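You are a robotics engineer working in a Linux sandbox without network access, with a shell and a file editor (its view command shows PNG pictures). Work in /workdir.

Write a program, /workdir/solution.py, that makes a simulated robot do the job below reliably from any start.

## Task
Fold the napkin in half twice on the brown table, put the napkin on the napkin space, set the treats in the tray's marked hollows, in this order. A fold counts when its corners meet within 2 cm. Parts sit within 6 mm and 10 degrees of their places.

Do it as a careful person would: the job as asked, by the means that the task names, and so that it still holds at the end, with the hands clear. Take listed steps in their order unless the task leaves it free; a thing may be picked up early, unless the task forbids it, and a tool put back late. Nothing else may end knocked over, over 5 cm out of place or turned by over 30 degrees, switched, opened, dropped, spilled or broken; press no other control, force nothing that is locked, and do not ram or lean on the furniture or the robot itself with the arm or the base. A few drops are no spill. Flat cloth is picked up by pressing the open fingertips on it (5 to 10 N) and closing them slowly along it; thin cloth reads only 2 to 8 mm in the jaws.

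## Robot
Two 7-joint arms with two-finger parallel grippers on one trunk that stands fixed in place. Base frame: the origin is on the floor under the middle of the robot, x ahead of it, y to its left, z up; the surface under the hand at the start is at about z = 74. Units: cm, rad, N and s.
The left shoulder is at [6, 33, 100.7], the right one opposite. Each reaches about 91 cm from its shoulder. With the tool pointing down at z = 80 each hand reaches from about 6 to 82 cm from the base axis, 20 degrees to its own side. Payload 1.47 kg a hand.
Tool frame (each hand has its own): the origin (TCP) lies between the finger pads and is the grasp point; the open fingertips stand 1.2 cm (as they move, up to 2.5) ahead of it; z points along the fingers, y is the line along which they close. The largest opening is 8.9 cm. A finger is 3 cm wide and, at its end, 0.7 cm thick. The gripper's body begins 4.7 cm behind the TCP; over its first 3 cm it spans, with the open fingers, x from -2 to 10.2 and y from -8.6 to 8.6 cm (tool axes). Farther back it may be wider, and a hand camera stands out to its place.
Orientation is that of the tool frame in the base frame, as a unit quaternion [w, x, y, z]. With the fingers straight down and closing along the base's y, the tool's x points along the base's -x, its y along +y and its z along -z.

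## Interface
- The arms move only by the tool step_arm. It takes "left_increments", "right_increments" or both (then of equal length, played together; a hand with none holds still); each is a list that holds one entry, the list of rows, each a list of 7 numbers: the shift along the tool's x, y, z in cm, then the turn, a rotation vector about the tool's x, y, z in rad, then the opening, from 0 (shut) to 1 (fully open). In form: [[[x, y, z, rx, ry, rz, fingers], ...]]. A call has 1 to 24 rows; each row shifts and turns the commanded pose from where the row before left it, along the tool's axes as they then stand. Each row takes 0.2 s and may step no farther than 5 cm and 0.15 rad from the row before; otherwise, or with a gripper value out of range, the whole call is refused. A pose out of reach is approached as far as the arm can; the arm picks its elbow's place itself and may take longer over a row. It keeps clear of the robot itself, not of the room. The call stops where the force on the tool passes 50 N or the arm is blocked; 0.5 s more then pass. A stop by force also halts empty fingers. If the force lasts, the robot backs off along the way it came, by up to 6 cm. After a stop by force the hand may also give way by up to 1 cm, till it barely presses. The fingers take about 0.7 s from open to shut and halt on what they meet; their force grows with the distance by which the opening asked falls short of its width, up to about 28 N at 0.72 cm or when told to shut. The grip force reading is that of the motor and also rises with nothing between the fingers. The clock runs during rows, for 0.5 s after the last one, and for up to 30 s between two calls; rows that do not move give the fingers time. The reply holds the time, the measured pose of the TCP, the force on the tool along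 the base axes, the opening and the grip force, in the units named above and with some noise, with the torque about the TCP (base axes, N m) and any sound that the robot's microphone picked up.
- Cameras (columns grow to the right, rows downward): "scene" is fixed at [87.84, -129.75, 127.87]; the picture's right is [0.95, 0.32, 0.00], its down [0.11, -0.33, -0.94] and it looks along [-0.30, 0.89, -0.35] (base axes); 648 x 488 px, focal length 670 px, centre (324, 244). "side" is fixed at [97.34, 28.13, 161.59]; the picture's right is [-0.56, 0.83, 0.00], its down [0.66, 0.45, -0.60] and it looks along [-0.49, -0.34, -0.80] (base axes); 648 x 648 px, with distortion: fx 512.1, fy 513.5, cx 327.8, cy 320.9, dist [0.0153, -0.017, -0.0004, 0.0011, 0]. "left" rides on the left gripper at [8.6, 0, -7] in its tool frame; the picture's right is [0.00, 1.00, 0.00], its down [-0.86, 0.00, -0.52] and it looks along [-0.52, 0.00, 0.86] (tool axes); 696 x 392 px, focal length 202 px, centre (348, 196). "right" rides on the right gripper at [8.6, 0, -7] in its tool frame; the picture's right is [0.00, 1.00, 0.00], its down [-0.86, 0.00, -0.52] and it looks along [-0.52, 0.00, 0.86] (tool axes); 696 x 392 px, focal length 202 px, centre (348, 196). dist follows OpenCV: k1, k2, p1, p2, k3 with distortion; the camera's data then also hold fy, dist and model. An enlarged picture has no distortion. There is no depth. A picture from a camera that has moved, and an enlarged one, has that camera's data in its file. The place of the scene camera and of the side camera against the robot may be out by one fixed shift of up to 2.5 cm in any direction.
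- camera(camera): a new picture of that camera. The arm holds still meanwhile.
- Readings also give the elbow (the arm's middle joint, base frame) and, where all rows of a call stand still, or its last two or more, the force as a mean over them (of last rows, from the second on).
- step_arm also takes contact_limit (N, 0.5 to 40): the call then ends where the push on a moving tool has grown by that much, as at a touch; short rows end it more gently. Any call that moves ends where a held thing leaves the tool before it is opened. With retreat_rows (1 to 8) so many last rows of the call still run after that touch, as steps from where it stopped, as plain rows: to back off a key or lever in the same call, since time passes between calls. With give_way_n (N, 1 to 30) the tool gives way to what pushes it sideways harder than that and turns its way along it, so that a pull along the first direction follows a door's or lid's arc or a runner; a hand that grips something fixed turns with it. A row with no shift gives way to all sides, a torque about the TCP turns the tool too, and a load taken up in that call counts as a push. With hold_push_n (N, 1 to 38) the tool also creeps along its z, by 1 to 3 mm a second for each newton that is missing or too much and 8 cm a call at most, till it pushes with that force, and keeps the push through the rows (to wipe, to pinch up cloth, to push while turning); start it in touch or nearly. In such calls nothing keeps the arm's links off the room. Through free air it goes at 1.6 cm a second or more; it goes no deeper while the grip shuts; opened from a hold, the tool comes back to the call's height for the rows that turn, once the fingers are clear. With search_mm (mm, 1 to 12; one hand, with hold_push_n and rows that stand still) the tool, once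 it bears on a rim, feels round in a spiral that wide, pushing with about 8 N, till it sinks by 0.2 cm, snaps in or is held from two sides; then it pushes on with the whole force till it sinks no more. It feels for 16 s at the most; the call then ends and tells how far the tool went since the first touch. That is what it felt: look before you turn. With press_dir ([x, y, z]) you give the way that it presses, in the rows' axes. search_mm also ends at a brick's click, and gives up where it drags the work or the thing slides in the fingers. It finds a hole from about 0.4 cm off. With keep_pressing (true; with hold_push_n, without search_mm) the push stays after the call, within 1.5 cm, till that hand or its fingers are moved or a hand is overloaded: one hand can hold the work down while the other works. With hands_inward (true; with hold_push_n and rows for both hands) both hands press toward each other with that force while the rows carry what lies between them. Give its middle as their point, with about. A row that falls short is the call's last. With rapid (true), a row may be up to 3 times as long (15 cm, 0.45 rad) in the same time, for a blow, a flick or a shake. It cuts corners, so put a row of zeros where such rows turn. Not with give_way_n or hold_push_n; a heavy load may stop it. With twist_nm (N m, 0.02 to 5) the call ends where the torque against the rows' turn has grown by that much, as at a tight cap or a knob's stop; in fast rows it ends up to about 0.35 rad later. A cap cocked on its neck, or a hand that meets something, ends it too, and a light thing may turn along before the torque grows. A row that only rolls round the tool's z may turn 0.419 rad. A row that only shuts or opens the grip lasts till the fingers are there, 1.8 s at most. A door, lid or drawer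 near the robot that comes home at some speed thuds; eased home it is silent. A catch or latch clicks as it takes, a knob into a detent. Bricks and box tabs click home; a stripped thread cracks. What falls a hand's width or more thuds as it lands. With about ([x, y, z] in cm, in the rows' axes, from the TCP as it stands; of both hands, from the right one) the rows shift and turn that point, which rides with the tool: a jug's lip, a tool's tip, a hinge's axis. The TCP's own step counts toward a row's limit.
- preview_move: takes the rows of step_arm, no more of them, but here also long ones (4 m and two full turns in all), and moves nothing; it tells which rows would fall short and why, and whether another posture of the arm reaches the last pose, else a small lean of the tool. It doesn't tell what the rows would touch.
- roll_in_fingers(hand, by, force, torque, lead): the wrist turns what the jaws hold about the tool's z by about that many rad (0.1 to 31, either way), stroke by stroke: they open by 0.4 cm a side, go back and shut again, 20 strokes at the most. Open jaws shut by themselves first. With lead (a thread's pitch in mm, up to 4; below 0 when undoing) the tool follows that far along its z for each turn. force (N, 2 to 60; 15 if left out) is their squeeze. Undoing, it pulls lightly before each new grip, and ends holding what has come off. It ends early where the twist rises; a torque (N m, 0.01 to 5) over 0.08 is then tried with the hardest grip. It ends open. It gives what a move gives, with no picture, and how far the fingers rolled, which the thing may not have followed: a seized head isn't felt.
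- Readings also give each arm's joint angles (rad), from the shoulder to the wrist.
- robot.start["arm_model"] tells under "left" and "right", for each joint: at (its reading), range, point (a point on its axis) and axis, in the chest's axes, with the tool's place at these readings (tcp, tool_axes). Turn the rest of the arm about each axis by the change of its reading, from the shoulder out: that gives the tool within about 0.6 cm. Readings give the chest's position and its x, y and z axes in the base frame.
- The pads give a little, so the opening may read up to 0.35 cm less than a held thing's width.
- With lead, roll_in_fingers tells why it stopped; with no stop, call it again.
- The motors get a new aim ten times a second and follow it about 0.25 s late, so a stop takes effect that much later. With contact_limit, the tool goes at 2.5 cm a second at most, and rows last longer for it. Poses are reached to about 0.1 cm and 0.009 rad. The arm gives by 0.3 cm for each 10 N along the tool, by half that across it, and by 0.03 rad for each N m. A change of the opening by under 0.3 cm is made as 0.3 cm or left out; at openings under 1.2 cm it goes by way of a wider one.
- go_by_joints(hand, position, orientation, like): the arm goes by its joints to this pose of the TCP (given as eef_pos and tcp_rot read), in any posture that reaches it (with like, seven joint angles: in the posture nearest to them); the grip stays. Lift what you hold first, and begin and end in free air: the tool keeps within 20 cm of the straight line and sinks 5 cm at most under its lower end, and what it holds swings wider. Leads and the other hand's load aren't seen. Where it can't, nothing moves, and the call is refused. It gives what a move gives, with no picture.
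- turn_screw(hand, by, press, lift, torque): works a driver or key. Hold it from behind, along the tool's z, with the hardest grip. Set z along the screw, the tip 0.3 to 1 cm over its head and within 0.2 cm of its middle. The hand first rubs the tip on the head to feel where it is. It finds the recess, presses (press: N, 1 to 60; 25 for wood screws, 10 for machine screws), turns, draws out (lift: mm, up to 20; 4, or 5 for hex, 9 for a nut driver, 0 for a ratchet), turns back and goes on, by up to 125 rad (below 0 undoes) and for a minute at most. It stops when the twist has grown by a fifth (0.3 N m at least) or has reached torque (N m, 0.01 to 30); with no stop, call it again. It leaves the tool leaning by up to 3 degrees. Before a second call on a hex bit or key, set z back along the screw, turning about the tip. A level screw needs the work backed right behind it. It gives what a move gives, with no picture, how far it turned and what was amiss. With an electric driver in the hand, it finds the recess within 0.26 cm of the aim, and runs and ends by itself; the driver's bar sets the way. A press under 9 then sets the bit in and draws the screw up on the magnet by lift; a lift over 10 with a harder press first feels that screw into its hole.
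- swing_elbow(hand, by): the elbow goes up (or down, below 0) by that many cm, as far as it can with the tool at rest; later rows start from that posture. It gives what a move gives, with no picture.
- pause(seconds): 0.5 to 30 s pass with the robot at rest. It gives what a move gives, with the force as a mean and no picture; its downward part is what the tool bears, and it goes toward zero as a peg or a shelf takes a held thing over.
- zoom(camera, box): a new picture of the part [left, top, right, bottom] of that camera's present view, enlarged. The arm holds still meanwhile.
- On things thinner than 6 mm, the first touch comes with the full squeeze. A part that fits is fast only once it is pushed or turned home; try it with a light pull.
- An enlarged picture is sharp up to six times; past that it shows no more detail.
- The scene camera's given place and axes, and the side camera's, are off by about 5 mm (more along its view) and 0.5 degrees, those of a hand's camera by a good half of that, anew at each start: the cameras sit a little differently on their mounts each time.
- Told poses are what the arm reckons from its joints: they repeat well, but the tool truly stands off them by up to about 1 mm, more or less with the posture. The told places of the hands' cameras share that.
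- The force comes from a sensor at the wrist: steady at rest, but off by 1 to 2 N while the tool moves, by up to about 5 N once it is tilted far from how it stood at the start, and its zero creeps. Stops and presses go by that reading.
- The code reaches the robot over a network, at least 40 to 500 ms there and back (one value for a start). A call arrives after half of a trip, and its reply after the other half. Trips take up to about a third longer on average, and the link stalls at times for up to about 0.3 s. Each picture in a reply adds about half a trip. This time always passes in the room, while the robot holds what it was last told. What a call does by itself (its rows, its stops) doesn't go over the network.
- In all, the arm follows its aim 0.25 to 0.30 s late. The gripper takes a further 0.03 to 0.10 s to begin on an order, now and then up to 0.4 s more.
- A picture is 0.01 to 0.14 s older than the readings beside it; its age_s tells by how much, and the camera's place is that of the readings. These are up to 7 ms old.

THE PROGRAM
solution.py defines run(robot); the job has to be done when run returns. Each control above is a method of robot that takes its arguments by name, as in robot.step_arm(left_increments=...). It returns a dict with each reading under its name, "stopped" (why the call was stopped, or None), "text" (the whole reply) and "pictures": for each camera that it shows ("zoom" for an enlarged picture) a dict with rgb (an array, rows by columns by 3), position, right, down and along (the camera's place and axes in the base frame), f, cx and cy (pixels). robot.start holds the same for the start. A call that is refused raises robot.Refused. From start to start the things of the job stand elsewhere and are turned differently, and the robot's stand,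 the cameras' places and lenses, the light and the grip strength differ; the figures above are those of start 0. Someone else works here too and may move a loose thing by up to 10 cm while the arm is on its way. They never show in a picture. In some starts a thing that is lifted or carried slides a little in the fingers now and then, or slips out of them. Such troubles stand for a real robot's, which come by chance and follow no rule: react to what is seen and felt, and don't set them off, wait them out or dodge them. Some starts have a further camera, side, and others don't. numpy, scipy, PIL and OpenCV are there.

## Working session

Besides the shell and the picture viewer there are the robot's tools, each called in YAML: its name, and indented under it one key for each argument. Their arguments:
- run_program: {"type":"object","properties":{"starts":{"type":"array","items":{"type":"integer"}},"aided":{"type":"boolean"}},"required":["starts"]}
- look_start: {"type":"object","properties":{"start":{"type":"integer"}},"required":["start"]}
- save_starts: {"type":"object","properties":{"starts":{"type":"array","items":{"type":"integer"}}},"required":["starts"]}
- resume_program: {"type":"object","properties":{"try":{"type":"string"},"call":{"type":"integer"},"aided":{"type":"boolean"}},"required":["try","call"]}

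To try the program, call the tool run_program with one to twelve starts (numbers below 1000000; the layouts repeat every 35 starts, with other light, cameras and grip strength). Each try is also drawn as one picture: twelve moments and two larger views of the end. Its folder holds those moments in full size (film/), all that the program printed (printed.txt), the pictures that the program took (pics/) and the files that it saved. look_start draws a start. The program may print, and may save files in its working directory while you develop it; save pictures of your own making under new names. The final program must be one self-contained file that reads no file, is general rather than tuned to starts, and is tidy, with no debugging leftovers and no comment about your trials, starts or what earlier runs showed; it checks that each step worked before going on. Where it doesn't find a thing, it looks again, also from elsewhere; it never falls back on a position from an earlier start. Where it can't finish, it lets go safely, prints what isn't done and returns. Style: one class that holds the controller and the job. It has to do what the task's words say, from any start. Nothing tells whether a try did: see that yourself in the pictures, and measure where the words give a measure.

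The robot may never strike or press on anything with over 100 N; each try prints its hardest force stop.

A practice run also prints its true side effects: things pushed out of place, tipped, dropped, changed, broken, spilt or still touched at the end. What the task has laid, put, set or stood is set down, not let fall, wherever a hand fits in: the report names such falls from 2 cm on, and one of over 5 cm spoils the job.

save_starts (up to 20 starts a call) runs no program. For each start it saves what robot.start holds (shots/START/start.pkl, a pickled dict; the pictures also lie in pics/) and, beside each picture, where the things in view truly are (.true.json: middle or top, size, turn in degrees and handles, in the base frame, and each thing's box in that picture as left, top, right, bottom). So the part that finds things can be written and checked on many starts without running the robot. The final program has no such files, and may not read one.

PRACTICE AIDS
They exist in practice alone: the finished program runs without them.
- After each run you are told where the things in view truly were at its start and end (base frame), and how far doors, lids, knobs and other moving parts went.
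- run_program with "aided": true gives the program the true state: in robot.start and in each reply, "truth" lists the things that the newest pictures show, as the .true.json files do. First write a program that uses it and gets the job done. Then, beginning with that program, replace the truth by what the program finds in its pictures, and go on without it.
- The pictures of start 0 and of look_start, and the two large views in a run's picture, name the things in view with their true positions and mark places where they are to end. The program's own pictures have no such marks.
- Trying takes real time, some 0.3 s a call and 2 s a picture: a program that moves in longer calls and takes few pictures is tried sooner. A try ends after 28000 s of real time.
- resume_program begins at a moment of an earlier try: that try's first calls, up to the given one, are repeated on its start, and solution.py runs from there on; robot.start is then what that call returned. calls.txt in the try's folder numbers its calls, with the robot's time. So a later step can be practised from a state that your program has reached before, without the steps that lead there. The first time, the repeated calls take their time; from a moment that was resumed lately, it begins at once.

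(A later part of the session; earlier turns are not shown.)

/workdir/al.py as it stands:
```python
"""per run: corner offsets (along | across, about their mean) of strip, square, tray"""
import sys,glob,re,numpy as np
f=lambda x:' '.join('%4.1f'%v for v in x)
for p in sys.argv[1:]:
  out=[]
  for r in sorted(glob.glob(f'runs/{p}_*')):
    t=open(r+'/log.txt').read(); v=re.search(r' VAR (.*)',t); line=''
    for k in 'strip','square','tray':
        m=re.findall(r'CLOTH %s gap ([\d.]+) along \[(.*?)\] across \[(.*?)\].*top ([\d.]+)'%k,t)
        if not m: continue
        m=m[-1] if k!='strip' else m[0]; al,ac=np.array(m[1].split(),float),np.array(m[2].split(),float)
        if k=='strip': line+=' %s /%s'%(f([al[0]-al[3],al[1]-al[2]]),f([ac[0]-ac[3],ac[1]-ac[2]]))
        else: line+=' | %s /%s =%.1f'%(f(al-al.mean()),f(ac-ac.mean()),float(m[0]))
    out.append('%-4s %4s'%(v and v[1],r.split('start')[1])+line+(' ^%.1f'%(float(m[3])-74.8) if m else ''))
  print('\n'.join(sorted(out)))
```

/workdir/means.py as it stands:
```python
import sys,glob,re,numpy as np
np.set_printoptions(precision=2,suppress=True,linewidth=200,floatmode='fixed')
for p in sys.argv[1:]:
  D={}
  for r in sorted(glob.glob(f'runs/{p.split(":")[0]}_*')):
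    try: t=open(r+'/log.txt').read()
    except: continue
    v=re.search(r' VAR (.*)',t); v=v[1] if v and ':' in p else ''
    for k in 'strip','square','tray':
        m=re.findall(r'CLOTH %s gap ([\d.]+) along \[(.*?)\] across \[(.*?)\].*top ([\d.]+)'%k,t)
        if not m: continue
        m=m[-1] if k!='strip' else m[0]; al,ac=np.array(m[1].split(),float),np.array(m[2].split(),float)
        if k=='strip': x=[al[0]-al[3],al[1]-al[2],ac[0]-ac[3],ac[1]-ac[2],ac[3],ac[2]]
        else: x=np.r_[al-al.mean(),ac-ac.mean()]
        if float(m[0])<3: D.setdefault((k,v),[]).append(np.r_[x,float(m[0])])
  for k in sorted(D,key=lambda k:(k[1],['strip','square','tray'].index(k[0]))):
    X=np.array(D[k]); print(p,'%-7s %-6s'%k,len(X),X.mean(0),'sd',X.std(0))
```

run_program:
  starts: [1121,1122,1130,1131,1123,1135,1156,1157,1165,1166,1158,1170]
  aided: true

```text
start 1121: the program ran to its end; ended at 129 s after 48 calls; force stops 0; side effects: none; picture: runs/050_start1121/film.png
truly, at the start (base frame, cm): napkin middle [60.2, 21.5, 74.2], its own corners [[44.2, 37.1, 74.0], [44.1, 6.0, 74.0], [76.0, 5.5, 74.1], [76.1, 37.4, 74.0]], 100% lying open; brown table top [66.0, 0.0, 74.0], turned -90.0 degrees; napkin space top [48.7, -19.2, 74.8], turned -96.0 degrees; wooden treat tray middle [47.8, -28.3, 74.9], turned -96.0 degrees; small milk bottle middle [67.2, -16.0, 79.2], turned 75.0 degrees; mince pie middle [55.4, 0.3, 75.4], turned 78.0 degrees; small orange middle [66.8, -49.7, 76.2], turned 23.0 degrees; small apple middle [85.2, -27.5, 76.4], turned -6.0 degrees; carrot middle [74.0, -5.0, 75.1], turned 7.0 degrees
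truly, at the end (base frame, cm): napkin middle [48.9, -19.3, 75.7], its own corners [[41.2, -12.6, 74.9], [44.2, -11.9, 75.6], [44.4, -10.2, 75.0], [42.4, -11.7, 75.2]], 22% lying open; brown table top [66.0, 0.0, 74.0], turned -90.0 degrees; napkin space top [48.7, -19.2, 74.8], turned -96.0 degrees; wooden treat tray middle [47.8, -28.3, 74.9], turned -96.0 degrees; small milk bottle middle [67.2, -16.0, 79.2], turned 75.0 degrees; mince pie middle [55.4, 0.3, 75.4], turned 78.0 degrees; small orange middle [66.8, -49.7, 76.2], turned 23.0 degrees; small apple middle [85.2, -27.5, 76.4], turned -6.0 degrees; carrot middle [74.0, -5.0, 75.1], turned 7.0 degrees; white greeting card middle [92.0, -46.0, 79.3], turned -106.0 degrees
strip 0.8 square 1.3 square 1.3 tray 3.9

start 1122: the program ran to its end; ended at 358 s after 152 calls; force stops 3, the hardest at 50 N; side effects: none; picture: runs/050_start1122/film.png
truly, at the start (base frame, cm): napkin middle [47.8, 33.0, 74.2], its own corners [[34.8, 51.2, 74.0], [29.2, 20.7, 74.0], [60.5, 14.4, 74.1], [66.4, 45.8, 74.0]], 100% lying open; brown table top [61.0, 10.0, 74.0], turned -90.0 degrees; napkin space top [41.0, -12.1, 74.8], turned -93.0 degrees; wooden treat tray middle [40.5, -21.2, 74.9], turned -93.0 degrees; small milk bottle middle [46.3, 5.1, 79.2], turned 27.0 degrees; mince pie middle [66.3, -12.5, 75.4], turned 120.0 degrees; small orange middle [61.5, -43.0, 76.2], turned -112.0 degrees; small apple middle [70.4, -28.8, 76.4], turned -165.0 degrees; carrot middle [63.4, -1.3, 75.1], turned 2.0 degrees
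truly, at the end (base frame, cm): napkin middle [43.4, 22.2, 75.0], its own corners [[44.3, 32.3, 74.0], [42.1, 18.6, 74.4], [41.8, 18.4, 74.6], [46.0, 21.0, 74.7]], 8% lying open; brown table top [61.0, 10.0, 74.0], turned -90.0 degrees; napkin space top [41.0, -12.1, 74.8], turned -93.0 degrees; wooden treat tray middle [40.5, -21.2, 74.9], turned -93.0 degrees; small milk bottle middle [46.3, 5.1, 79.2], turned 27.0 degrees; mince pie middle [66.3, -12.5, 75.4], turned 120.0 degrees; small orange middle [61.5, -43.0, 76.2], turned -112.0 degrees; small apple middle [70.4, -28.8, 76.4], turned -165.0 degrees; carrot middle [63.4, -1.3, 75.1], turned 2.0 degrees
EXC Failed('I cannot get hold of the folded napkin')

start 1130: the program ran to its end; ended at 164 s after 57 calls; force stops 0; side effects: none; picture: runs/050_start1130/film.png
truly, at the start (base frame, cm): napkin middle [58.2, 27.3, 74.2], its own corners [[43.1, 43.8, 74.0], [41.2, 12.5, 74.0], [73.1, 10.9, 74.0], [75.1, 42.1, 74.0]], 100% lying open; brown table top [66.0, 5.0, 74.0], turned -90.0 degrees; napkin space top [50.8, -20.9, 74.8], turned -99.0 degrees; wooden treat tray middle [49.4, -29.9, 74.9], turned -99.0 degrees; small milk bottle middle [70.4, -34.9, 79.2], turned 169.0 degrees; mince pie middle [56.3, -0.7, 75.4], turned -111.0 degrees; small orange middle [72.4, -21.4, 76.2], turned -67.0 degrees; small apple middle [69.4, -11.2, 76.4], turned -137.0 degrees; carrot middle [72.3, 5.8, 75.2], turned -1.0 degrees
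truly, at the end (base frame, cm): napkin middle [51.2, -20.9, 75.3], its own corners [[44.8, -13.3, 74.8], [45.2, -13.7, 74.9], [44.9, -14.0, 74.8], [46.0, -11.8, 74.8]], 21% lying open; brown table top [66.0, 5.0, 74.0], turned -90.0 degrees; napkin space top [50.8, -20.9, 74.8], turned -99.0 degrees; wooden treat tray middle [49.4, -29.9, 74.9], turned -99.0 degrees; small milk bottle middle [70.4, -34.9, 79.2], turned 169.0 degrees; mince pie middle [56.3, -0.7, 75.4], turned -111.0 degrees; small orange middle [72.4, -21.4, 76.2], turned -67.0 degrees; small apple middle [69.4, -11.2, 76.4], turned -137.0 degrees; carrot middle [72.3, 5.8, 75.1], turned -1.0 degrees; white greeting card middle [92.0, -41.0, 79.3], turned -106.0 degrees
strip 2.1 square 1.9 square 1.9 tray 2.4

start 1131: the program ran to its end; ended at 155 s after 63 calls; force stops 0; side effects: none; picture: runs/050_start1131/film.png
truly, at the start (base frame, cm): napkin middle [56.3, 29.7, 74.2], its own corners [[45.3, 49.2, 74.0], [36.4, 19.4, 74.0], [67.0, 9.8, 74.1], [76.1, 40.5, 74.0]], 100% lying open; brown table top [66.0, 5.0, 74.0], turned -90.0 degrees; napkin space top [45.8, -17.7, 74.8], turned -88.0 degrees; wooden treat tray middle [46.1, -26.8, 74.9], turned -88.0 degrees; small milk bottle middle [81.0, -18.6, 79.2], turned -36.0 degrees; mince pie middle [52.4, 0.1, 75.4], turned -9.0 degrees; small orange middle [71.7, -27.6, 76.2], turned -61.0 degrees; small apple middle [77.9, -6.8, 76.4], turned 67.0 degrees; carrot middle [67.9, 0.8, 75.1], turned 15.0 degrees
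truly, at the end (base frame, cm): napkin middle [46.3, -17.6, 75.4], its own corners [[53.0, -26.1, 74.8], [54.5, -23.7, 74.8], [52.8, -24.3, 74.8], [53.8, -23.2, 74.9]], 20% lying open; brown table top [66.0, 5.0, 74.0], turned -90.0 degrees; napkin space top [45.8, -17.7, 74.8], turned -88.0 degrees; wooden treat tray middle [46.1, -26.8, 74.9], turned -88.0 degrees; small milk bottle middle [81.0, -18.6, 79.2], turned -36.0 degrees; mince pie middle [52.4, 0.1, 75.4], turned -9.0 degrees; small orange middle [71.7, -27.6, 76.2], turned -61.0 degrees; small apple middle [77.9, -6.8, 76.4], turned 67.0 degrees; carrot middle [67.9, 0.8, 75.1], turned 15.0 degrees
open 42.9 strip 2.8 square 4.6 square 4.6 tray 3.0

start 1123: the program ran to its end; ended at 157 s after 54 calls; force stops 0; side effects: none; picture: runs/050_start1123/film.png
truly, at the start (base frame, cm): napkin middle [44.7, 30.1, 74.2], its own corners [[27.3, 44.2, 74.0], [30.0, 13.2, 74.0], [61.9, 15.6, 74.1], [59.2, 47.4, 74.0]], 100% lying open; brown table top [61.0, 5.0, 74.0], turned -90.0 degrees; napkin space top [42.1, -15.2, 74.8], turned -92.0 degrees; wooden treat tray middle [41.8, -24.3, 74.9], turned -92.0 degrees; small milk bottle middle [68.8, -18.4, 79.2], turned 52.0 degrees; mince pie middle [59.8, -11.5, 75.4], turned -129.0 degrees; small orange middle [69.5, -33.1, 76.2], turned 64.0 degrees; small apple middle [73.4, 6.1, 76.4], turned -31.0 degrees; carrot middle [64.9, 1.6, 75.1], turned 8.0 degrees
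truly, at the end (base frame, cm): napkin middle [42.0, -15.6, 75.3], its own corners [[50.1, -9.2, 74.8], [49.1, -8.4, 74.8], [49.1, -8.7, 74.8], [49.2, -9.7, 75.1]], 22% lying open; brown table top [61.0, 5.0, 74.0], turned -90.0 degrees; napkin space top [42.1, -15.2, 74.8], turned -92.0 degrees; wooden treat tray middle [41.8, -24.3, 74.9], turned -92.0 degrees; small milk bottle middle [68.8, -18.4, 79.2], turned 52.0 degrees; mince pie middle [59.8, -11.5, 75.4], turned -129.0 degrees; small orange middle [69.5, -33.1, 76.2], turned 64.0 degrees; small apple middle [73.4, 6.1, 76.4], turned -31.0 degrees; carrot middle [64.9, 1.6, 75.1], turned 8.0 degrees
strip 0.3 square 1.7 square 1.7 tray 1.3

start 1135: the program ran to its end; ended at 111 s after 46 calls; force stops 0; side effects: none; picture: runs/050_start1135/film.png
truly, at the start (base frame, cm): napkin middle [39.1, 6.9, 74.2], its own corners [[22.5, 21.9, 74.0], [23.6, -9.2, 74.0], [55.5, -8.5, 74.1], [54.4, 23.4, 74.0]], 100% lying open; brown table top [56.0, -10.0, 74.0], turned -90.0 degrees; napkin space top [36.0, -37.2, 74.8], turned -83.0 degrees; wooden treat tray middle [37.1, -46.3, 74.9], turned -83.0 degrees; small milk bottle middle [46.3, -18.7, 79.2], turned 155.0 degrees; mince pie middle [57.1, -32.9, 75.4], turned 123.0 degrees; small orange middle [68.2, -50.3, 76.2], turned -140.0 degrees; small apple middle [69.5, -35.2, 76.4], turned -57.0 degrees; carrot middle [66.8, -19.1, 75.1], turned 7.0 degrees; blue greeting card middle [82.0, 2.0, 79.3], turned -81.0 degrees
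truly, at the end (base frame, cm): napkin middle [35.8, -37.1, 75.2], its own corners [[41.6, -28.5, 74.8], [42.3, -29.4, 75.3], [42.2, -29.1, 74.8], [41.9, -28.9, 75.5]], 22% lying open; brown table top [56.0, -10.0, 74.0], turned -90.0 degrees; napkin space top [36.0, -37.2, 74.8], turned -83.0 degrees; wooden treat tray middle [37.1, -46.3, 74.9], turned -83.0 degrees; small milk bottle middle [46.3, -18.7, 79.2], turned 155.0 degrees; mince pie middle [57.1, -32.9, 75.4], turned 123.0 degrees; small orange middle [68.2, -50.3, 76.2], turned -140.0 degrees; small apple middle [69.5, -35.2, 76.4], turned -57.0 degrees; carrot middle [66.8, -19.1, 75.1], turned 7.0 degrees
strip 0.3 square 0.5 square 0.5 tray 1.2

start 1156: the program ran to its end; ended at 158 s after 59 calls; force stops 0; side effects: none; picture: runs/050_start1156/film.png
truly, at the start (base frame, cm): napkin middle [60.2, 21.5, 74.2], its own corners [[44.1, 37.1, 74.0], [44.1, 6.0, 74.0], [76.0, 5.5, 74.1], [76.1, 37.5, 74.0]], 100% lying open; brown table top [66.0, 0.0, 74.0], turned -90.0 degrees; napkin space top [48.7, -19.2, 74.8], turned -96.0 degrees; wooden treat tray middle [47.8, -28.3, 74.9], turned -96.0 degrees; small milk bottle middle [67.2, -15.9, 79.2], turned 75.0 degrees; mince pie middle [55.4, 0.3, 75.4], turned 78.0 degrees; small orange middle [66.8, -49.7, 76.2], turned 23.0 degrees; small apple middle [85.3, -27.4, 76.4], turned -6.0 degrees; carrot middle [74.0, -5.0, 75.1], turned 7.0 degrees
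truly, at the end (base frame, cm): napkin middle [49.1, -19.2, 75.4], its own corners [[42.8, -10.9, 75.2], [42.3, -12.2, 75.2], [42.9, -13.3, 74.8], [44.2, -10.7, 75.2]], 19% lying open; brown table top [66.0, 0.0, 74.0], turned -90.0 degrees; napkin space top [48.7, -19.2, 74.8], turned -96.0 degrees; wooden treat tray middle [47.8, -28.3, 74.9], turned -96.0 degrees; small milk bottle middle [67.2, -15.9, 79.2], turned 75.0 degrees; mince pie middle [55.4, 0.3, 75.4], turned 78.0 degrees; small orange middle [66.8, -49.7, 76.2], turned 23.0 degrees; small apple middle [85.3, -27.4, 76.4], turned -6.0 degrees; carrot middle [74.0, -5.0, 75.1], turned 7.0 degrees; white greeting card middle [92.0, -46.0, 79.3], turned -106.0 degrees
strip 1.0 square 2.4 square 2.4 tray 3.0

start 1157: the program ran to its end; ended at 146 s after 57 calls; force stops 0; side effects: none; picture: runs/050_start1157/film.png
truly, at the start (base frame, cm): napkin middle [47.8, 33.0, 74.2], its own corners [[34.8, 51.2, 74.0], [29.2, 20.7, 74.0], [60.5, 14.4, 74.1], [66.4, 45.8, 74.0]], 100% lying open; brown table top [61.0, 10.0, 74.0], turned -90.0 degrees; napkin space top [41.0, -12.1, 74.8], turned -93.0 degrees; wooden treat tray middle [40.5, -21.2, 74.9], turned -93.0 degrees; small milk bottle middle [46.3, 5.1, 79.2], turned 27.0 degrees; mince pie middle [66.3, -12.5, 75.4], turned 120.0 degrees; small orange middle [61.5, -43.0, 76.2], turned -112.0 degrees; small apple middle [70.4, -28.8, 76.4], turned -165.0 degrees; carrot middle [63.4, -1.3, 75.1], turned 2.0 degrees
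truly, at the end (base frame, cm): napkin middle [41.0, -11.9, 75.3], its own corners [[47.8, -19.9, 74.9], [47.9, -19.4, 74.9], [47.2, -19.8, 74.8], [46.8, -19.4, 75.0]], 21% lying open; brown table top [61.0, 10.0, 74.0], turned -90.0 degrees; napkin space top [41.0, -12.1, 74.8], turned -93.0 degrees; wooden treat tray middle [40.5, -21.2, 74.9], turned -93.0 degrees; small milk bottle middle [46.3, 5.1, 79.2], turned 27.0 degrees; mince pie middle [66.3, -12.5, 75.4], turned 120.0 degrees; small orange middle [61.5, -43.0, 76.2], turned -112.0 degrees; small apple middle [70.4, -28.8, 76.4], turned -165.0 degrees; carrot middle [63.4, -1.3, 75.1], turned 2.0 degrees
strip 0.6 square 1.3 square 1.3 tray 1.1

start 1165: the program ran to its end; ended at 171 s after 58 calls; force stops 0; side effects: none; picture: runs/050_start1165/film.png
truly, at the start (base frame, cm): napkin middle [58.2, 27.3, 74.2], its own corners [[43.1, 43.8, 74.0], [41.2, 12.5, 74.0], [73.1, 10.9, 74.0], [75.1, 42.1, 74.0]], 100% lying open; brown table top [66.0, 5.0, 74.0], turned -90.0 degrees; napkin space top [50.8, -20.9, 74.8], turned -99.0 degrees; wooden treat tray middle [49.4, -29.9, 74.9], turned -99.0 degrees; small milk bottle middle [70.4, -34.9, 79.2], turned 169.0 degrees; mince pie middle [56.3, -0.7, 75.4], turned -111.0 degrees; small orange middle [72.4, -21.4, 76.2], turned -67.0 degrees; small apple middle [69.4, -11.2, 76.4], turned -137.0 degrees; carrot middle [72.3, 5.8, 75.2], turned -1.0 degrees
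truly, at the end (base frame, cm): napkin middle [51.1, -20.8, 75.2], its own corners [[44.9, -12.5, 74.8], [45.5, -12.9, 75.0], [45.0, -13.6, 74.8], [46.1, -11.6, 75.2]], 21% lying open; brown table top [66.0, 5.0, 74.0], turned -90.0 degrees; napkin space top [50.8, -20.9, 74.8], turned -99.0 degrees; wooden treat tray middle [49.4, -29.9, 74.9], turned -99.0 degrees; small milk bottle middle [70.4, -34.9, 79.2], turned 169.0 degrees; mince pie middle [56.3, -0.7, 75.4], turned -111.0 degrees; small orange middle [72.4, -21.4, 76.2], turned -67.0 degrees; small apple middle [69.4, -11.2, 76.4], turned -137.0 degrees; carrot middle [72.3, 5.8, 75.1], turned -1.0 degrees; white greeting card middle [92.0, -41.0, 79.3], turned -106.0 degrees
strip 1.3 square 2.4 square 2.4 tray 2.3

start 1166: the program ran to its end; ended at 147 s after 48 calls; force stops 0; side effects: none; picture: runs/050_start1166/film.png
truly, at the start (base frame, cm): napkin middle [56.3, 29.7, 74.2], its own corners [[45.3, 49.2, 74.0], [36.4, 19.4, 74.0], [67.0, 9.8, 74.1], [76.1, 40.5, 74.0]], 100% lying open; brown table top [66.0, 5.0, 74.0], turned -90.0 degrees; napkin space top [45.8, -17.7, 74.8], turned -88.0 degrees; wooden treat tray middle [46.1, -26.8, 74.9], turned -88.0 degrees; small milk bottle middle [81.0, -18.6, 79.2], turned -36.0 degrees; mince pie middle [52.4, 0.1, 75.4], turned -9.0 degrees; small orange middle [71.7, -27.6, 76.2], turned -61.0 degrees; small apple middle [77.9, -6.8, 76.4], turned 67.0 degrees; carrot middle [67.9, 0.8, 75.1], turned 15.0 degrees; white greeting card middle [92.0, -41.0, 79.3], turned -106.0 degrees
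truly, at the end (base frame, cm): napkin middle [46.8, -17.5, 75.5], its own corners [[54.5, -24.3, 75.9], [54.4, -23.6, 75.8], [53.8, -23.8, 75.7], [53.1, -25.1, 75.7]], 22% lying open; brown table top [66.0, 5.0, 74.0], turned -90.0 degrees; napkin space top [45.8, -17.7, 74.8], turned -88.0 degrees; wooden treat tray middle [46.1, -26.8, 74.9], turned -88.0 degrees; small milk bottle middle [81.0, -18.6, 79.2], turned -36.0 degrees; mince pie middle [52.4, 0.1, 75.4], turned -9.0 degrees; small orange middle [71.7, -27.6, 76.2], turned -61.0 degrees; small apple middle [77.9, -6.8, 76.4], turned 67.0 degrees; carrot middle [67.9, 0.8, 75.1], turned 15.0 degrees
strip 0.3 square 1.4 square 1.4 tray 2.0

start 1158: the program ran to its end; ended at 144 s after 48 calls; force stops 0; side effects: none; picture: runs/050_start1158/film.png
truly, at the start (base frame, cm): napkin middle [44.7, 30.1, 74.2], its own corners [[27.3, 44.2, 74.0], [30.0, 13.2, 74.0], [61.9, 15.6, 74.1], [59.2, 47.4, 74.0]], 100% lying open; brown table top [61.0, 5.0, 74.0], turned -90.0 degrees; napkin space top [42.1, -15.2, 74.8], turned -92.0 degrees; wooden treat tray middle [41.8, -24.3, 74.9], turned -92.0 degrees; small milk bottle middle [68.8, -18.4, 79.2], turned 52.0 degrees; mince pie middle [59.8, -11.5, 75.4], turned -129.0 degrees; small orange middle [69.5, -33.1, 76.2], turned 64.0 degrees; small apple middle [73.4, 6.1, 76.4], turned -31.0 degrees; carrot middle [64.9, 1.6, 75.1], turned 8.0 degrees
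truly, at the end (base frame, cm): napkin middle [41.8, -14.6, 75.3], its own corners [[48.6, -6.8, 74.8], [48.5, -6.7, 74.8], [48.6, -7.7, 74.8], [48.8, -7.4, 75.3]], 23% lying open; brown table top [61.0, 5.0, 74.0], turned -90.0 degrees; napkin space top [42.1, -15.2, 74.8], turned -92.0 degrees; wooden treat tray middle [41.8, -24.3, 74.9], turned -92.0 degrees; small milk bottle middle [68.8, -18.4, 79.2], turned 52.0 degrees; mince pie middle [59.8, -11.5, 75.4], turned -129.0 degrees; small orange middle [69.5, -33.1, 76.2], turned 64.0 degrees; small apple middle [73.4, 6.1, 76.4], turned -31.0 degrees; carrot middle [64.9, 1.6, 75.1], turned 8.0 degrees
strip 0.5 square 0.6 square 0.6 tray 1.0

start 1170: the program ran to its end; ended at 175 s after 65 calls; force stops 0; side effects: none; picture: runs/050_start1170/film.png
truly, at the start (base frame, cm): napkin middle [39.1, 6.9, 74.2], its own corners [[22.5, 21.9, 74.0], [23.6, -9.2, 74.0], [55.5, -8.5, 74.1], [54.4, 23.4, 74.0]], 100% lying open; brown table top [56.0, -10.0, 74.0], turned -90.0 degrees; napkin space top [36.0, -37.2, 74.8], turned -83.0 degrees; wooden treat tray middle [37.1, -46.3, 74.9], turned -83.0 degrees; small milk bottle middle [46.3, -18.7, 79.2], turned 155.0 degrees; mince pie middle [57.1, -32.9, 75.4], turned 123.0 degrees; small orange middle [68.2, -50.3, 76.2], turned -140.0 degrees; small apple middle [69.5, -35.2, 76.4], turned -57.0 degrees; carrot middle [66.8, -19.1, 75.1], turned 7.0 degrees; blue greeting card middle [82.0, 2.0, 79.3], turned -81.0 degrees
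truly, at the end (base frame, cm): napkin middle [36.0, -37.3, 75.3], its own corners [[42.1, -29.6, 74.9], [41.1, -28.0, 75.5], [41.7, -29.7, 74.8], [40.8, -29.8, 75.2]], 20% lying open; brown table top [56.0, -10.0, 74.0], turned -90.0 degrees; napkin space top [36.0, -37.2, 74.8], turned -83.0 degrees; wooden treat tray middle [37.1, -46.3, 74.9], turned -83.0 degrees; small milk bottle middle [46.3, -18.7, 79.2], turned 155.0 degrees; mince pie middle [57.1, -32.9, 75.4], turned 123.0 degrees; small orange middle [68.2, -50.3, 76.2], turned -140.0 degrees; small apple middle [69.5, -35.2, 76.4], turned -57.0 degrees; carrot middle [66.8, -19.1, 75.1], turned 7.0 degrees
open 43.3 strip 1.2 square 2.0 square 2.1 tray 2.1
```

```bash
cd /workdir && for r in runs/050_*; do echo ${r#runs/050_start} $(grep -hE "VAR|pinch|DRAW|STOPPED|landed" $r/log.txt | cut -c1-60 | sed 's/^[0-9|]* //; s/(left//; s/) (right//; s/DRAW//; s/yaw.*//' | head -9 | tr '\n' ';'); done; python al.py 050; python means.py 050:
```

```text
1121 VAR r1p7;pinch ( 0.17 0.20)); [2.6 2.7 2.2 2.3] [-0.41 0.39 -0.19 -0.29];pinch ( 0.48 0.24)); [4.24 5.12 5.35 4.27] [ 0.14 0.03 0.32 -0.08];landed [ 0.15 -0.08] dir 354.00 ;
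1122 VAR r1p7;pinch ( 0.00 0.16)); [3.03 2.6 2.32 1.71] [-0.67 0.33 0.13 0.11];pinch ( 0.00 0.16)); [2.48 1.9 1.93 2.74] [-0.36 -0.15 -0.56 -0.51];pinch ( 0.16 0.16)); [2.38 2.37 2.16 2.04] [-0.34 0.17 -0.11 -0.03];pinch ( 0.00 0.29)); [4.08 5.71 5.54 2.81] [ 0.01 0.99 1.47 -2.51];
1123 VAR r1p7;pinch ( 0.00 0.15)); [3.07 2.79 2.18 2.48] [-0.63 0.24 -0.29 -0.32];pinch ( 0.15)); [2.82 0.52 0.41 2.44] [-1.26 -0.95 -1.04 -0.82];pinch ( 0.24 0.24)); [4.69 4.84 5.02 5.36] [1.38 0.23 0.31 1.63];landed [ 0.45 -0.1 ] dir 268.00 ;
1130 VAR r1p7;pinch ( 0.00 0.16)); [2.98 2.61 2.22 2.73] [-0.55 0.07 -0.29 -0.46];pinch ( 0.16)); [3.04 0.25 0.05 2.26] [-1.16 -0.89 -1. -1.08];pinch ( 0.23 0.20)); [4.72 4.93 4.79 5. ] [1.91 0.28 0.1 1.56];landed [0.37 0.02] dir 351.00 ;
1131 VAR r1p7;pinch ( 0.00 0.16)); [3.03 2.65 2.42 2.49] [-0.69 0.15 -0.43 -0.3 ];pinch ( 0.19 0.16)); [2.29 1.97 2.37 2.15] [-0.37 -0.38 -0.23 -0.2 ];pinch ( 0.19 0.19)); [3.35 5.73 5.37 3.8 ] [0.23 2.4 2.22 0.68];landed [-0.52 -0.04] dir 182.00 ;
1135 VAR r1p7;pinch ( 0.15 0.15)); [2.72 2.89 2.3 2.2 ] [-0.41 0.4 -0.08 -0.08];pinch ( 0.22 0.18)); [4.11 4.59 4.74 4.21] [-0.05 -0.1 0.06 -0.09];landed [-0.14 -0.17] dir 277.00 ;
1156 VAR r2p5;pinch ( 0.00 0.15)); [3. 2.5 2.2 2.5] [-0.7 0.2 -0.3 -0.3];pinch ( 0.20)); [2.8 0.4 1.3 2.3] [-1.1 -1. -0.8 -0.3];pinch ( 0.20 0.24)); [4.8 5.21 4.83 6.51] [2.57 1.16 1.03 2.62];landed [0.34 0.04] dir 354.00 ;
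1157 VAR r2p5;pinch ( 0.00 0.16)); [2.91 2.19 2.31 2.6 ] [-0.75 0.3 -0.38 -0.33];pinch ( 0.20)); [2.97 0.22 0.08 2. ] [-0.96 -1.18 -1. 0.17];pinch ( 0.24 0.24)); [4.53 5.2 4.98 5.07] [1.41 2.33 2.34 1.37];landed [-0.01 -0.16] dir 177.00 ;
1158 VAR r2p5;pinch ( 0.17 0.17)); [2.55 2.47 2.2 2.19] [-0.48 0.42 -0.09 -0.19];pinch ( 0.24 0.24)); [4.02 4.74 4.62 4.11] [-0.02 0.07 0.13 -0.06];landed [-0.54 -0.34] dir 268.00 ;
1165 VAR r2p5;pinch ( 0.00 0.15)); [2.88 2.41 2.21 2.53] [-0.55 0.08 -0.19 -0.47];pinch ( 0.20)); [2.86 0.15 0.05 2.35] [-0.85 -0.99 -0.9 -0.88];pinch ( 0.20 0.24)); [4.56 4.79 4.65 6.17] [3.03 0.19 0.01 2.92];landed [0.26 0.1 ] dir 351.00 ;
1166 VAR r2p5;pinch ( 0.15 0.15)); [2.64 2.49 2.34 2.24] [-0.58 0.3 -0.14 -0.17];pinch ( 0.23 0.23)); [3.55 4.7 4.75 4.86] [-0.11 -0.05 0.08 0.42];landed [-1.02 -0.12] dir 182.00 ;
1170 VAR r2p5;pinch ( 0.00 0.16)); [2.92 2.39 2.19 2.49] [-0.6 0.28 -0.28 -0.39];pinch ( 0.16 0.16)); [2.2 2.1 2. 1.9] [-0.02 0.07 -0.07 -0.07];pinch ( 0.26 0.26)); [4.46 4.88 4.69 4.7 ] [0.34 1.02 0.94 0.13];landed [0.08 0.01] dir 277.00 ;
r1p7 1121 -0.4 -0.2 /-0.7 -0.1 | -0.5  0.0  0.1  0.4 /-0.5 -0.2  0.5  0.3 =1.2 | -1.7  1.2  1.2 -0.7 /-1.1 -0.2  1.5 -0.2 =3.9 ^2.6
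r1p7 1122 15.8 -1.2 /-15.4  0.9 | -3.8  2.7  3.0 -1.8 /-8.9  3.4  3.4  2.2 =14.1
r1p7 1123  0.1  0.2 / 0.3  0.2 |  0.2 -0.8 -0.1  0.6 / 0.8 -0.5 -0.4  0.1 =1.7 |  0.2 -0.5 -0.2  0.7 / 0.7 -0.3 -0.3 -0.2 =1.3 ^2.7
r1p7 1130 -0.7 -0.3 /-1.9  0.3 | -0.6  0.1  0.1  0.3 /-0.4 -0.3 -0.5  1.3 =1.9 | -0.4  0.0 -0.1  0.5 /-0.1 -0.5 -0.8  1.5 =2.4 ^1.9
r1p7 1131  1.3  1.1 / 2.5  0.3 | -0.3 -1.7  2.8 -0.7 / 1.4 -0.8  0.2 -0.8 =4.6 |  0.6 -1.0  0.7 -0.4 / 1.8 -0.6 -0.0 -1.1 =3.0 ^3.0
r1p7 1135 -0.1 -0.2 /-0.2  0.2 | -0.2  0.0 -0.2  0.3 /-0.1  0.1  0.1 -0.0 =0.5 | -0.5  0.4  0.1 -0.1 /-0.3  0.1  0.2 -0.1 =1.2 ^1.9
r2p5 1156 -0.4 -0.2 /-0.5  1.0 | -0.5 -0.5  0.0  0.9 / 0.6 -0.3 -1.3  0.9 =2.4 | -0.3 -0.7  0.0  1.0 / 0.8 -0.5 -1.5  1.3 =3.0 ^2.0
r2p5 1157 -0.2  0.3 / 0.6  0.4 | -0.5 -0.5  0.3  0.7 / 0.1 -0.2  0.1 -0.2 =1.3 | -0.4 -0.5  0.2  0.6 / 0.3 -0.2  0.2 -0.2 =1.1 ^2.3
r2p5 1158 -0.3 -0.1 /-0.1  0.5 | -0.2 -0.2  0.1  0.2 /-0.1  0.2 -0.2  0.0 =0.6 | -0.3 -0.4  0.6  0.2 /-0.0 -0.1 -0.0  0.2 =1.0 ^2.1
r2p5 1165 -0.4 -0.1 /-1.2  0.4 | -0.4 -0.2  0.1  0.7 / 0.4 -0.8 -1.0  1.3 =2.4 | -0.5  0.1 -0.2  0.5 / 0.1 -0.2 -1.0  1.2 =2.3 ^1.7
r2p5 1166  0.0 -0.1 /-0.1  0.3 | -0.5 -0.2  0.0  0.7 /-0.1 -0.3 -0.1  0.5 =1.4 | -0.6 -0.5  0.1  0.9 / 0.1 -0.6 -0.4  0.9 =2.0 ^3.4
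r2p5 1170  0.7  0.8 / 1.1 -0.1 |  0.4 -1.2  0.4  0.3 / 0.7 -0.4  0.5 -0.7 =2.1 |  0.4 -1.3  0.5  0.4 / 0.6 -0.2  0.2 -0.7 =2.1 ^2.2
050: strip   r1p7   5 [0.04 0.12 0.00 0.18 7.84 7.86 1.27] sd [0.69 0.52 1.45 0.15 0.05 0.05 1.01]
050: square  r1p7   4 [-0.26 -0.16 -0.01  0.42 -0.07 -0.24 -0.09  0.41  1.34] sd [0.32 0.36 0.12 0.12 0.52 0.21 0.40 0.51 0.54]
050: tray    r1p7   3 [-0.24 -0.04 -0.07  0.36  0.11 -0.22 -0.29  0.41  1.63] sd [0.28 0.40 0.15 0.31 0.44 0.27 0.43 0.76 0.56]
050: strip   r2p5   6 [-0.10  0.10 -0.03  0.42  7.82  7.85  0.81] sd [0.38 0.35 0.74 0.32 0.04 0.05 0.38]
050: square  r2p5   6 [-0.29 -0.47  0.16  0.60  0.28 -0.28 -0.32  0.32  1.70] sd [0.34 0.37 0.16 0.23 0.31 0.30 0.61 0.68 0.67]
050: tray    r2p5   5 [-0.27 -0.51  0.23  0.55  0.21 -0.27 -0.21  0.27  1.70] sd [0.34 0.46 0.29 0.23 0.23 0.17 0.46 0.69 0.53]
```

```bash
cd /workdir
grep -E "OFF|transfer|scoop|CLOTH|SHORT|STOP" runs/050_start1121/log.txt runs/050_start1130/log.txt runs/050_start1165/log.txt| cut -c15-200
```

```text
1121/log.txt:16|50 CLOTH strip gap 0.82 along [-16.4  15.6  15.8 -16. ] across [7.1 7.8 7.9 7.8] z [74.  74.  74.1 74. ] top 75.30 open 0.48 ctr [-0.2  0.3  0.2] at [52.61 24.41 74.  ] 1
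1121/log.txt:26|85 SHORT {'left': array([-0.2,  0. , -0.5]), 'right': array([ 0. , -0.2, -0.6])} time_s: 85.1 | left_eef_pos: [57.72, 23.64, 89.57] | left_tcp_rot: [0.207, 0.572, 0.785, 
1121/log.txt:33|99 CLOTH square gap 1.25 along [-8.8 -8.3 -8.2 -7.9] across [7.4 7.7 8.4 8.2] z [74.2 74.1 74.  74.2] top 76.20 open 0.23 ctr [-1.   0.7  0.4] at [44.64 13.16 74.  ] 200.
1121/log.txt:34|99 CLOTH square gap 1.25 along [-8.8 -8.3 -8.2 -7.9] across [7.4 7.7 8.4 8.2] z [74.2 74.1 74.  74.2] top 76.20 open 0.23 ctr [-1.   0.7  0.4] at [44.64 13.16 74.  ] 200.
1121/log.txt:34|99 transfer ((18.23 264.00 92.90) (19.23 264.00 92.90) (27.99 174.00 100.40) (24.68 174.00 100.40) (7.07 354.00 89.00) (2.38 354.00 89.00) (4.16 84.00 92.70) (5.16 84.00 
1121/log.txt:39|112 scoop 0.20
1121/log.txt:41|114 OFF p gap 2.62 along [-1.6 -0.6  0.1 -2.1] across [6.8 7.3 8.5 7.6] z [1.7 2.5 2.8 3.2]
1121/log.txt:44|121 OFF p gap 2.71 along [-2.5 -1.  -0.7 -2.7] across [6.5 6.8 8.3 7.3] z [1.7 2.3 2.6 3.1]
1121/log.txt:46|126 OFF p gap 3.30 along [-12.7  -9.8 -10.2 -11.7] across [6.  6.8 8.2 7. ] z [1.  1.9 1.  1.9]
1121/log.txt:48|129 CLOTH tray gap 3.86 along [-9.3 -6.4 -6.4 -8.3] across [6.6 7.5 9.2 7.5] z [74.9 75.6 75.  75.2] top 77.40 open 0.22 ctr [-1.   0.6  0.7] at [ 49.83 -20.05  75.  ] 35
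1130/log.txt:21|71 SHORT {'left': array([ 0.1,  0. , -0.4]), 'right': array([-0.1, -0.2, -0.6])} time_s: 71.3 | left_eef_pos: [70.91, 11.47, 91.68] | left_tcp_rot: [0.128, 0.978, 0.16, 0
1130/log.txt:25|81 CLOTH strip gap 2.11 along [-16.5  15.3  15.6 -15.8] across [5.9 8.2 7.9 7.8] z [74.  74.  74.3 74. ] top 76.10 open 0.47 ctr [-0.   0.4  0.4] at [53.94 17.35 74.  ] 2
1130/log.txt:35|112 SHORT {'left': array([-0.2,  0.1, -0.4]), 'right': array([-0.1, -0.1, -0.7])} time_s: 111.5 | left_eef_pos: [58.41, 23.82, 89.63] | left_tcp_rot: [0.205, 0.572, 0.786
1130/log.txt:42|127 CLOTH square gap 1.92 along [-8.2 -7.5 -7.5 -7.3] across [7.7 7.8 7.6 9.4] z [74.  74.1 74.  74. ] top 77.30 open 0.22 ctr [-1.   0.6  0.7] at [45.74 12.86 74.  ] 200
1130/log.txt:43|127 CLOTH square gap 1.92 along [-8.2 -7.5 -7.5 -7.3] across [7.7 7.8 7.6 9.4] z [74.  74.1 74.  74. ] top 77.30 open 0.22 ctr [-1.   0.6  0.7] at [45.74 12.86 74.  ] 200
1130/log.txt:43|127 transfer ((15.42 261.00 92.90) (16.42 261.00 92.90) (15.22 171.00 100.40) (14.94 171.00 100.40) (0.51 351.00 89.00) (1.51 351.00 89.00) (4.19 81.00 92.90) (5.19 81.00
1130/log.txt:48|142 scoop 0.23
1130/log.txt:50|145 OFF p gap 2.33 along [-1.4 -1.   0.  -1.4] across [6.5 6.6 6.1 7.7] z [2.7 2.9 2.7 3.6]
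1130/log.txt:53|153 OFF p gap 2.21 along [-1.5 -1.1 -0.1 -1.4] across [6.3 6.4 5.7 7.2] z [2.9 3.1 2.7 3.7]
1130/log.txt:55|158 OFF p gap 2.50 along [-12.  -11.6 -11.8 -11.5] across [6.4 6.  5.5 8. ] z [0.9 0.9 0.8 0.8]
1130/log.txt:57|163 CLOTH tray gap 2.42 along [-8.5 -8.1 -8.2 -7.6] across [7.2 6.8 6.5 8.8] z [74.9 74.9 74.8 74.8] top 76.70 open 0.21 ctr [-1.   0.7  0.3] at [ 52.09 -21.7   75.  ] 35
1165/log.txt:26|77 CLOTH strip gap 1.32 along [-16.2  15.5  15.6 -15.8] across [6.6 8.3 7.9 7.8] z [74.  74.  74.2 74. ] top 76.00 open 0.47 ctr [-0.1  0.5  0.3] at [53.82 17.84 74.  ] 2
1165/log.txt:43|137 CLOTH square gap 2.42 along [-8.1 -7.9 -7.6 -7. ] across [8.6 7.4 7.2 9.5] z [74.1 74.  74.  74.1] top 76.20 open 0.23 ctr [-1.   0.6  0.5] at [46.23 12.74 74.  ] 201
1165/log.txt:44|137 CLOTH square gap 2.42 along [-8.1 -7.9 -7.6 -7. ] across [8.6 7.4 7.2 9.5] z [74.1 74.  74.  74.1] top 76.20 open 0.23 ctr [-1.   0.6  0.5] at [46.23 12.74 74.  ] 201
1165/log.txt:44|137 transfer ((15.41 261.00 92.90) (16.41 261.00 92.90) (15.20 171.00 100.40) (14.95 171.00 100.40) (0.50 351.00 89.00) (1.50 351.00 89.00) (4.20 81.00 92.90) (5.20 81.00
1165/log.txt:49|150 scoop 0.32
1165/log.txt:51|153 OFF p gap 2.50 along [-1.6 -0.7 -0.2 -1.7] across [7.2 6.6 6.  7.8] z [3.  3.1 3.  3.9]
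1165/log.txt:54|161 OFF p gap 2.21 along [-1.2 -0.5 -0.2 -1.3] across [7.4 7.1 6.3 8. ] z [3.1 3.3 3.  4. ]
1165/log.txt:56|167 OFF p gap 2.35 along [-12.1 -11.5 -11.8 -11.2] across [7.  6.7 5.9 8.2] z [0.8 1.  0.8 1.1]
1165/log.txt:58|170 CLOTH tray gap 2.32 along [-8.4 -7.8 -8.2 -7.4] across [7.9 7.6 6.8 9. ] z [74.8 75.  74.8 75.2] top 76.50 open 0.21 ctr [-1.   0.7  0.2] at [ 51.99 -21.6   75.  ] 35
```

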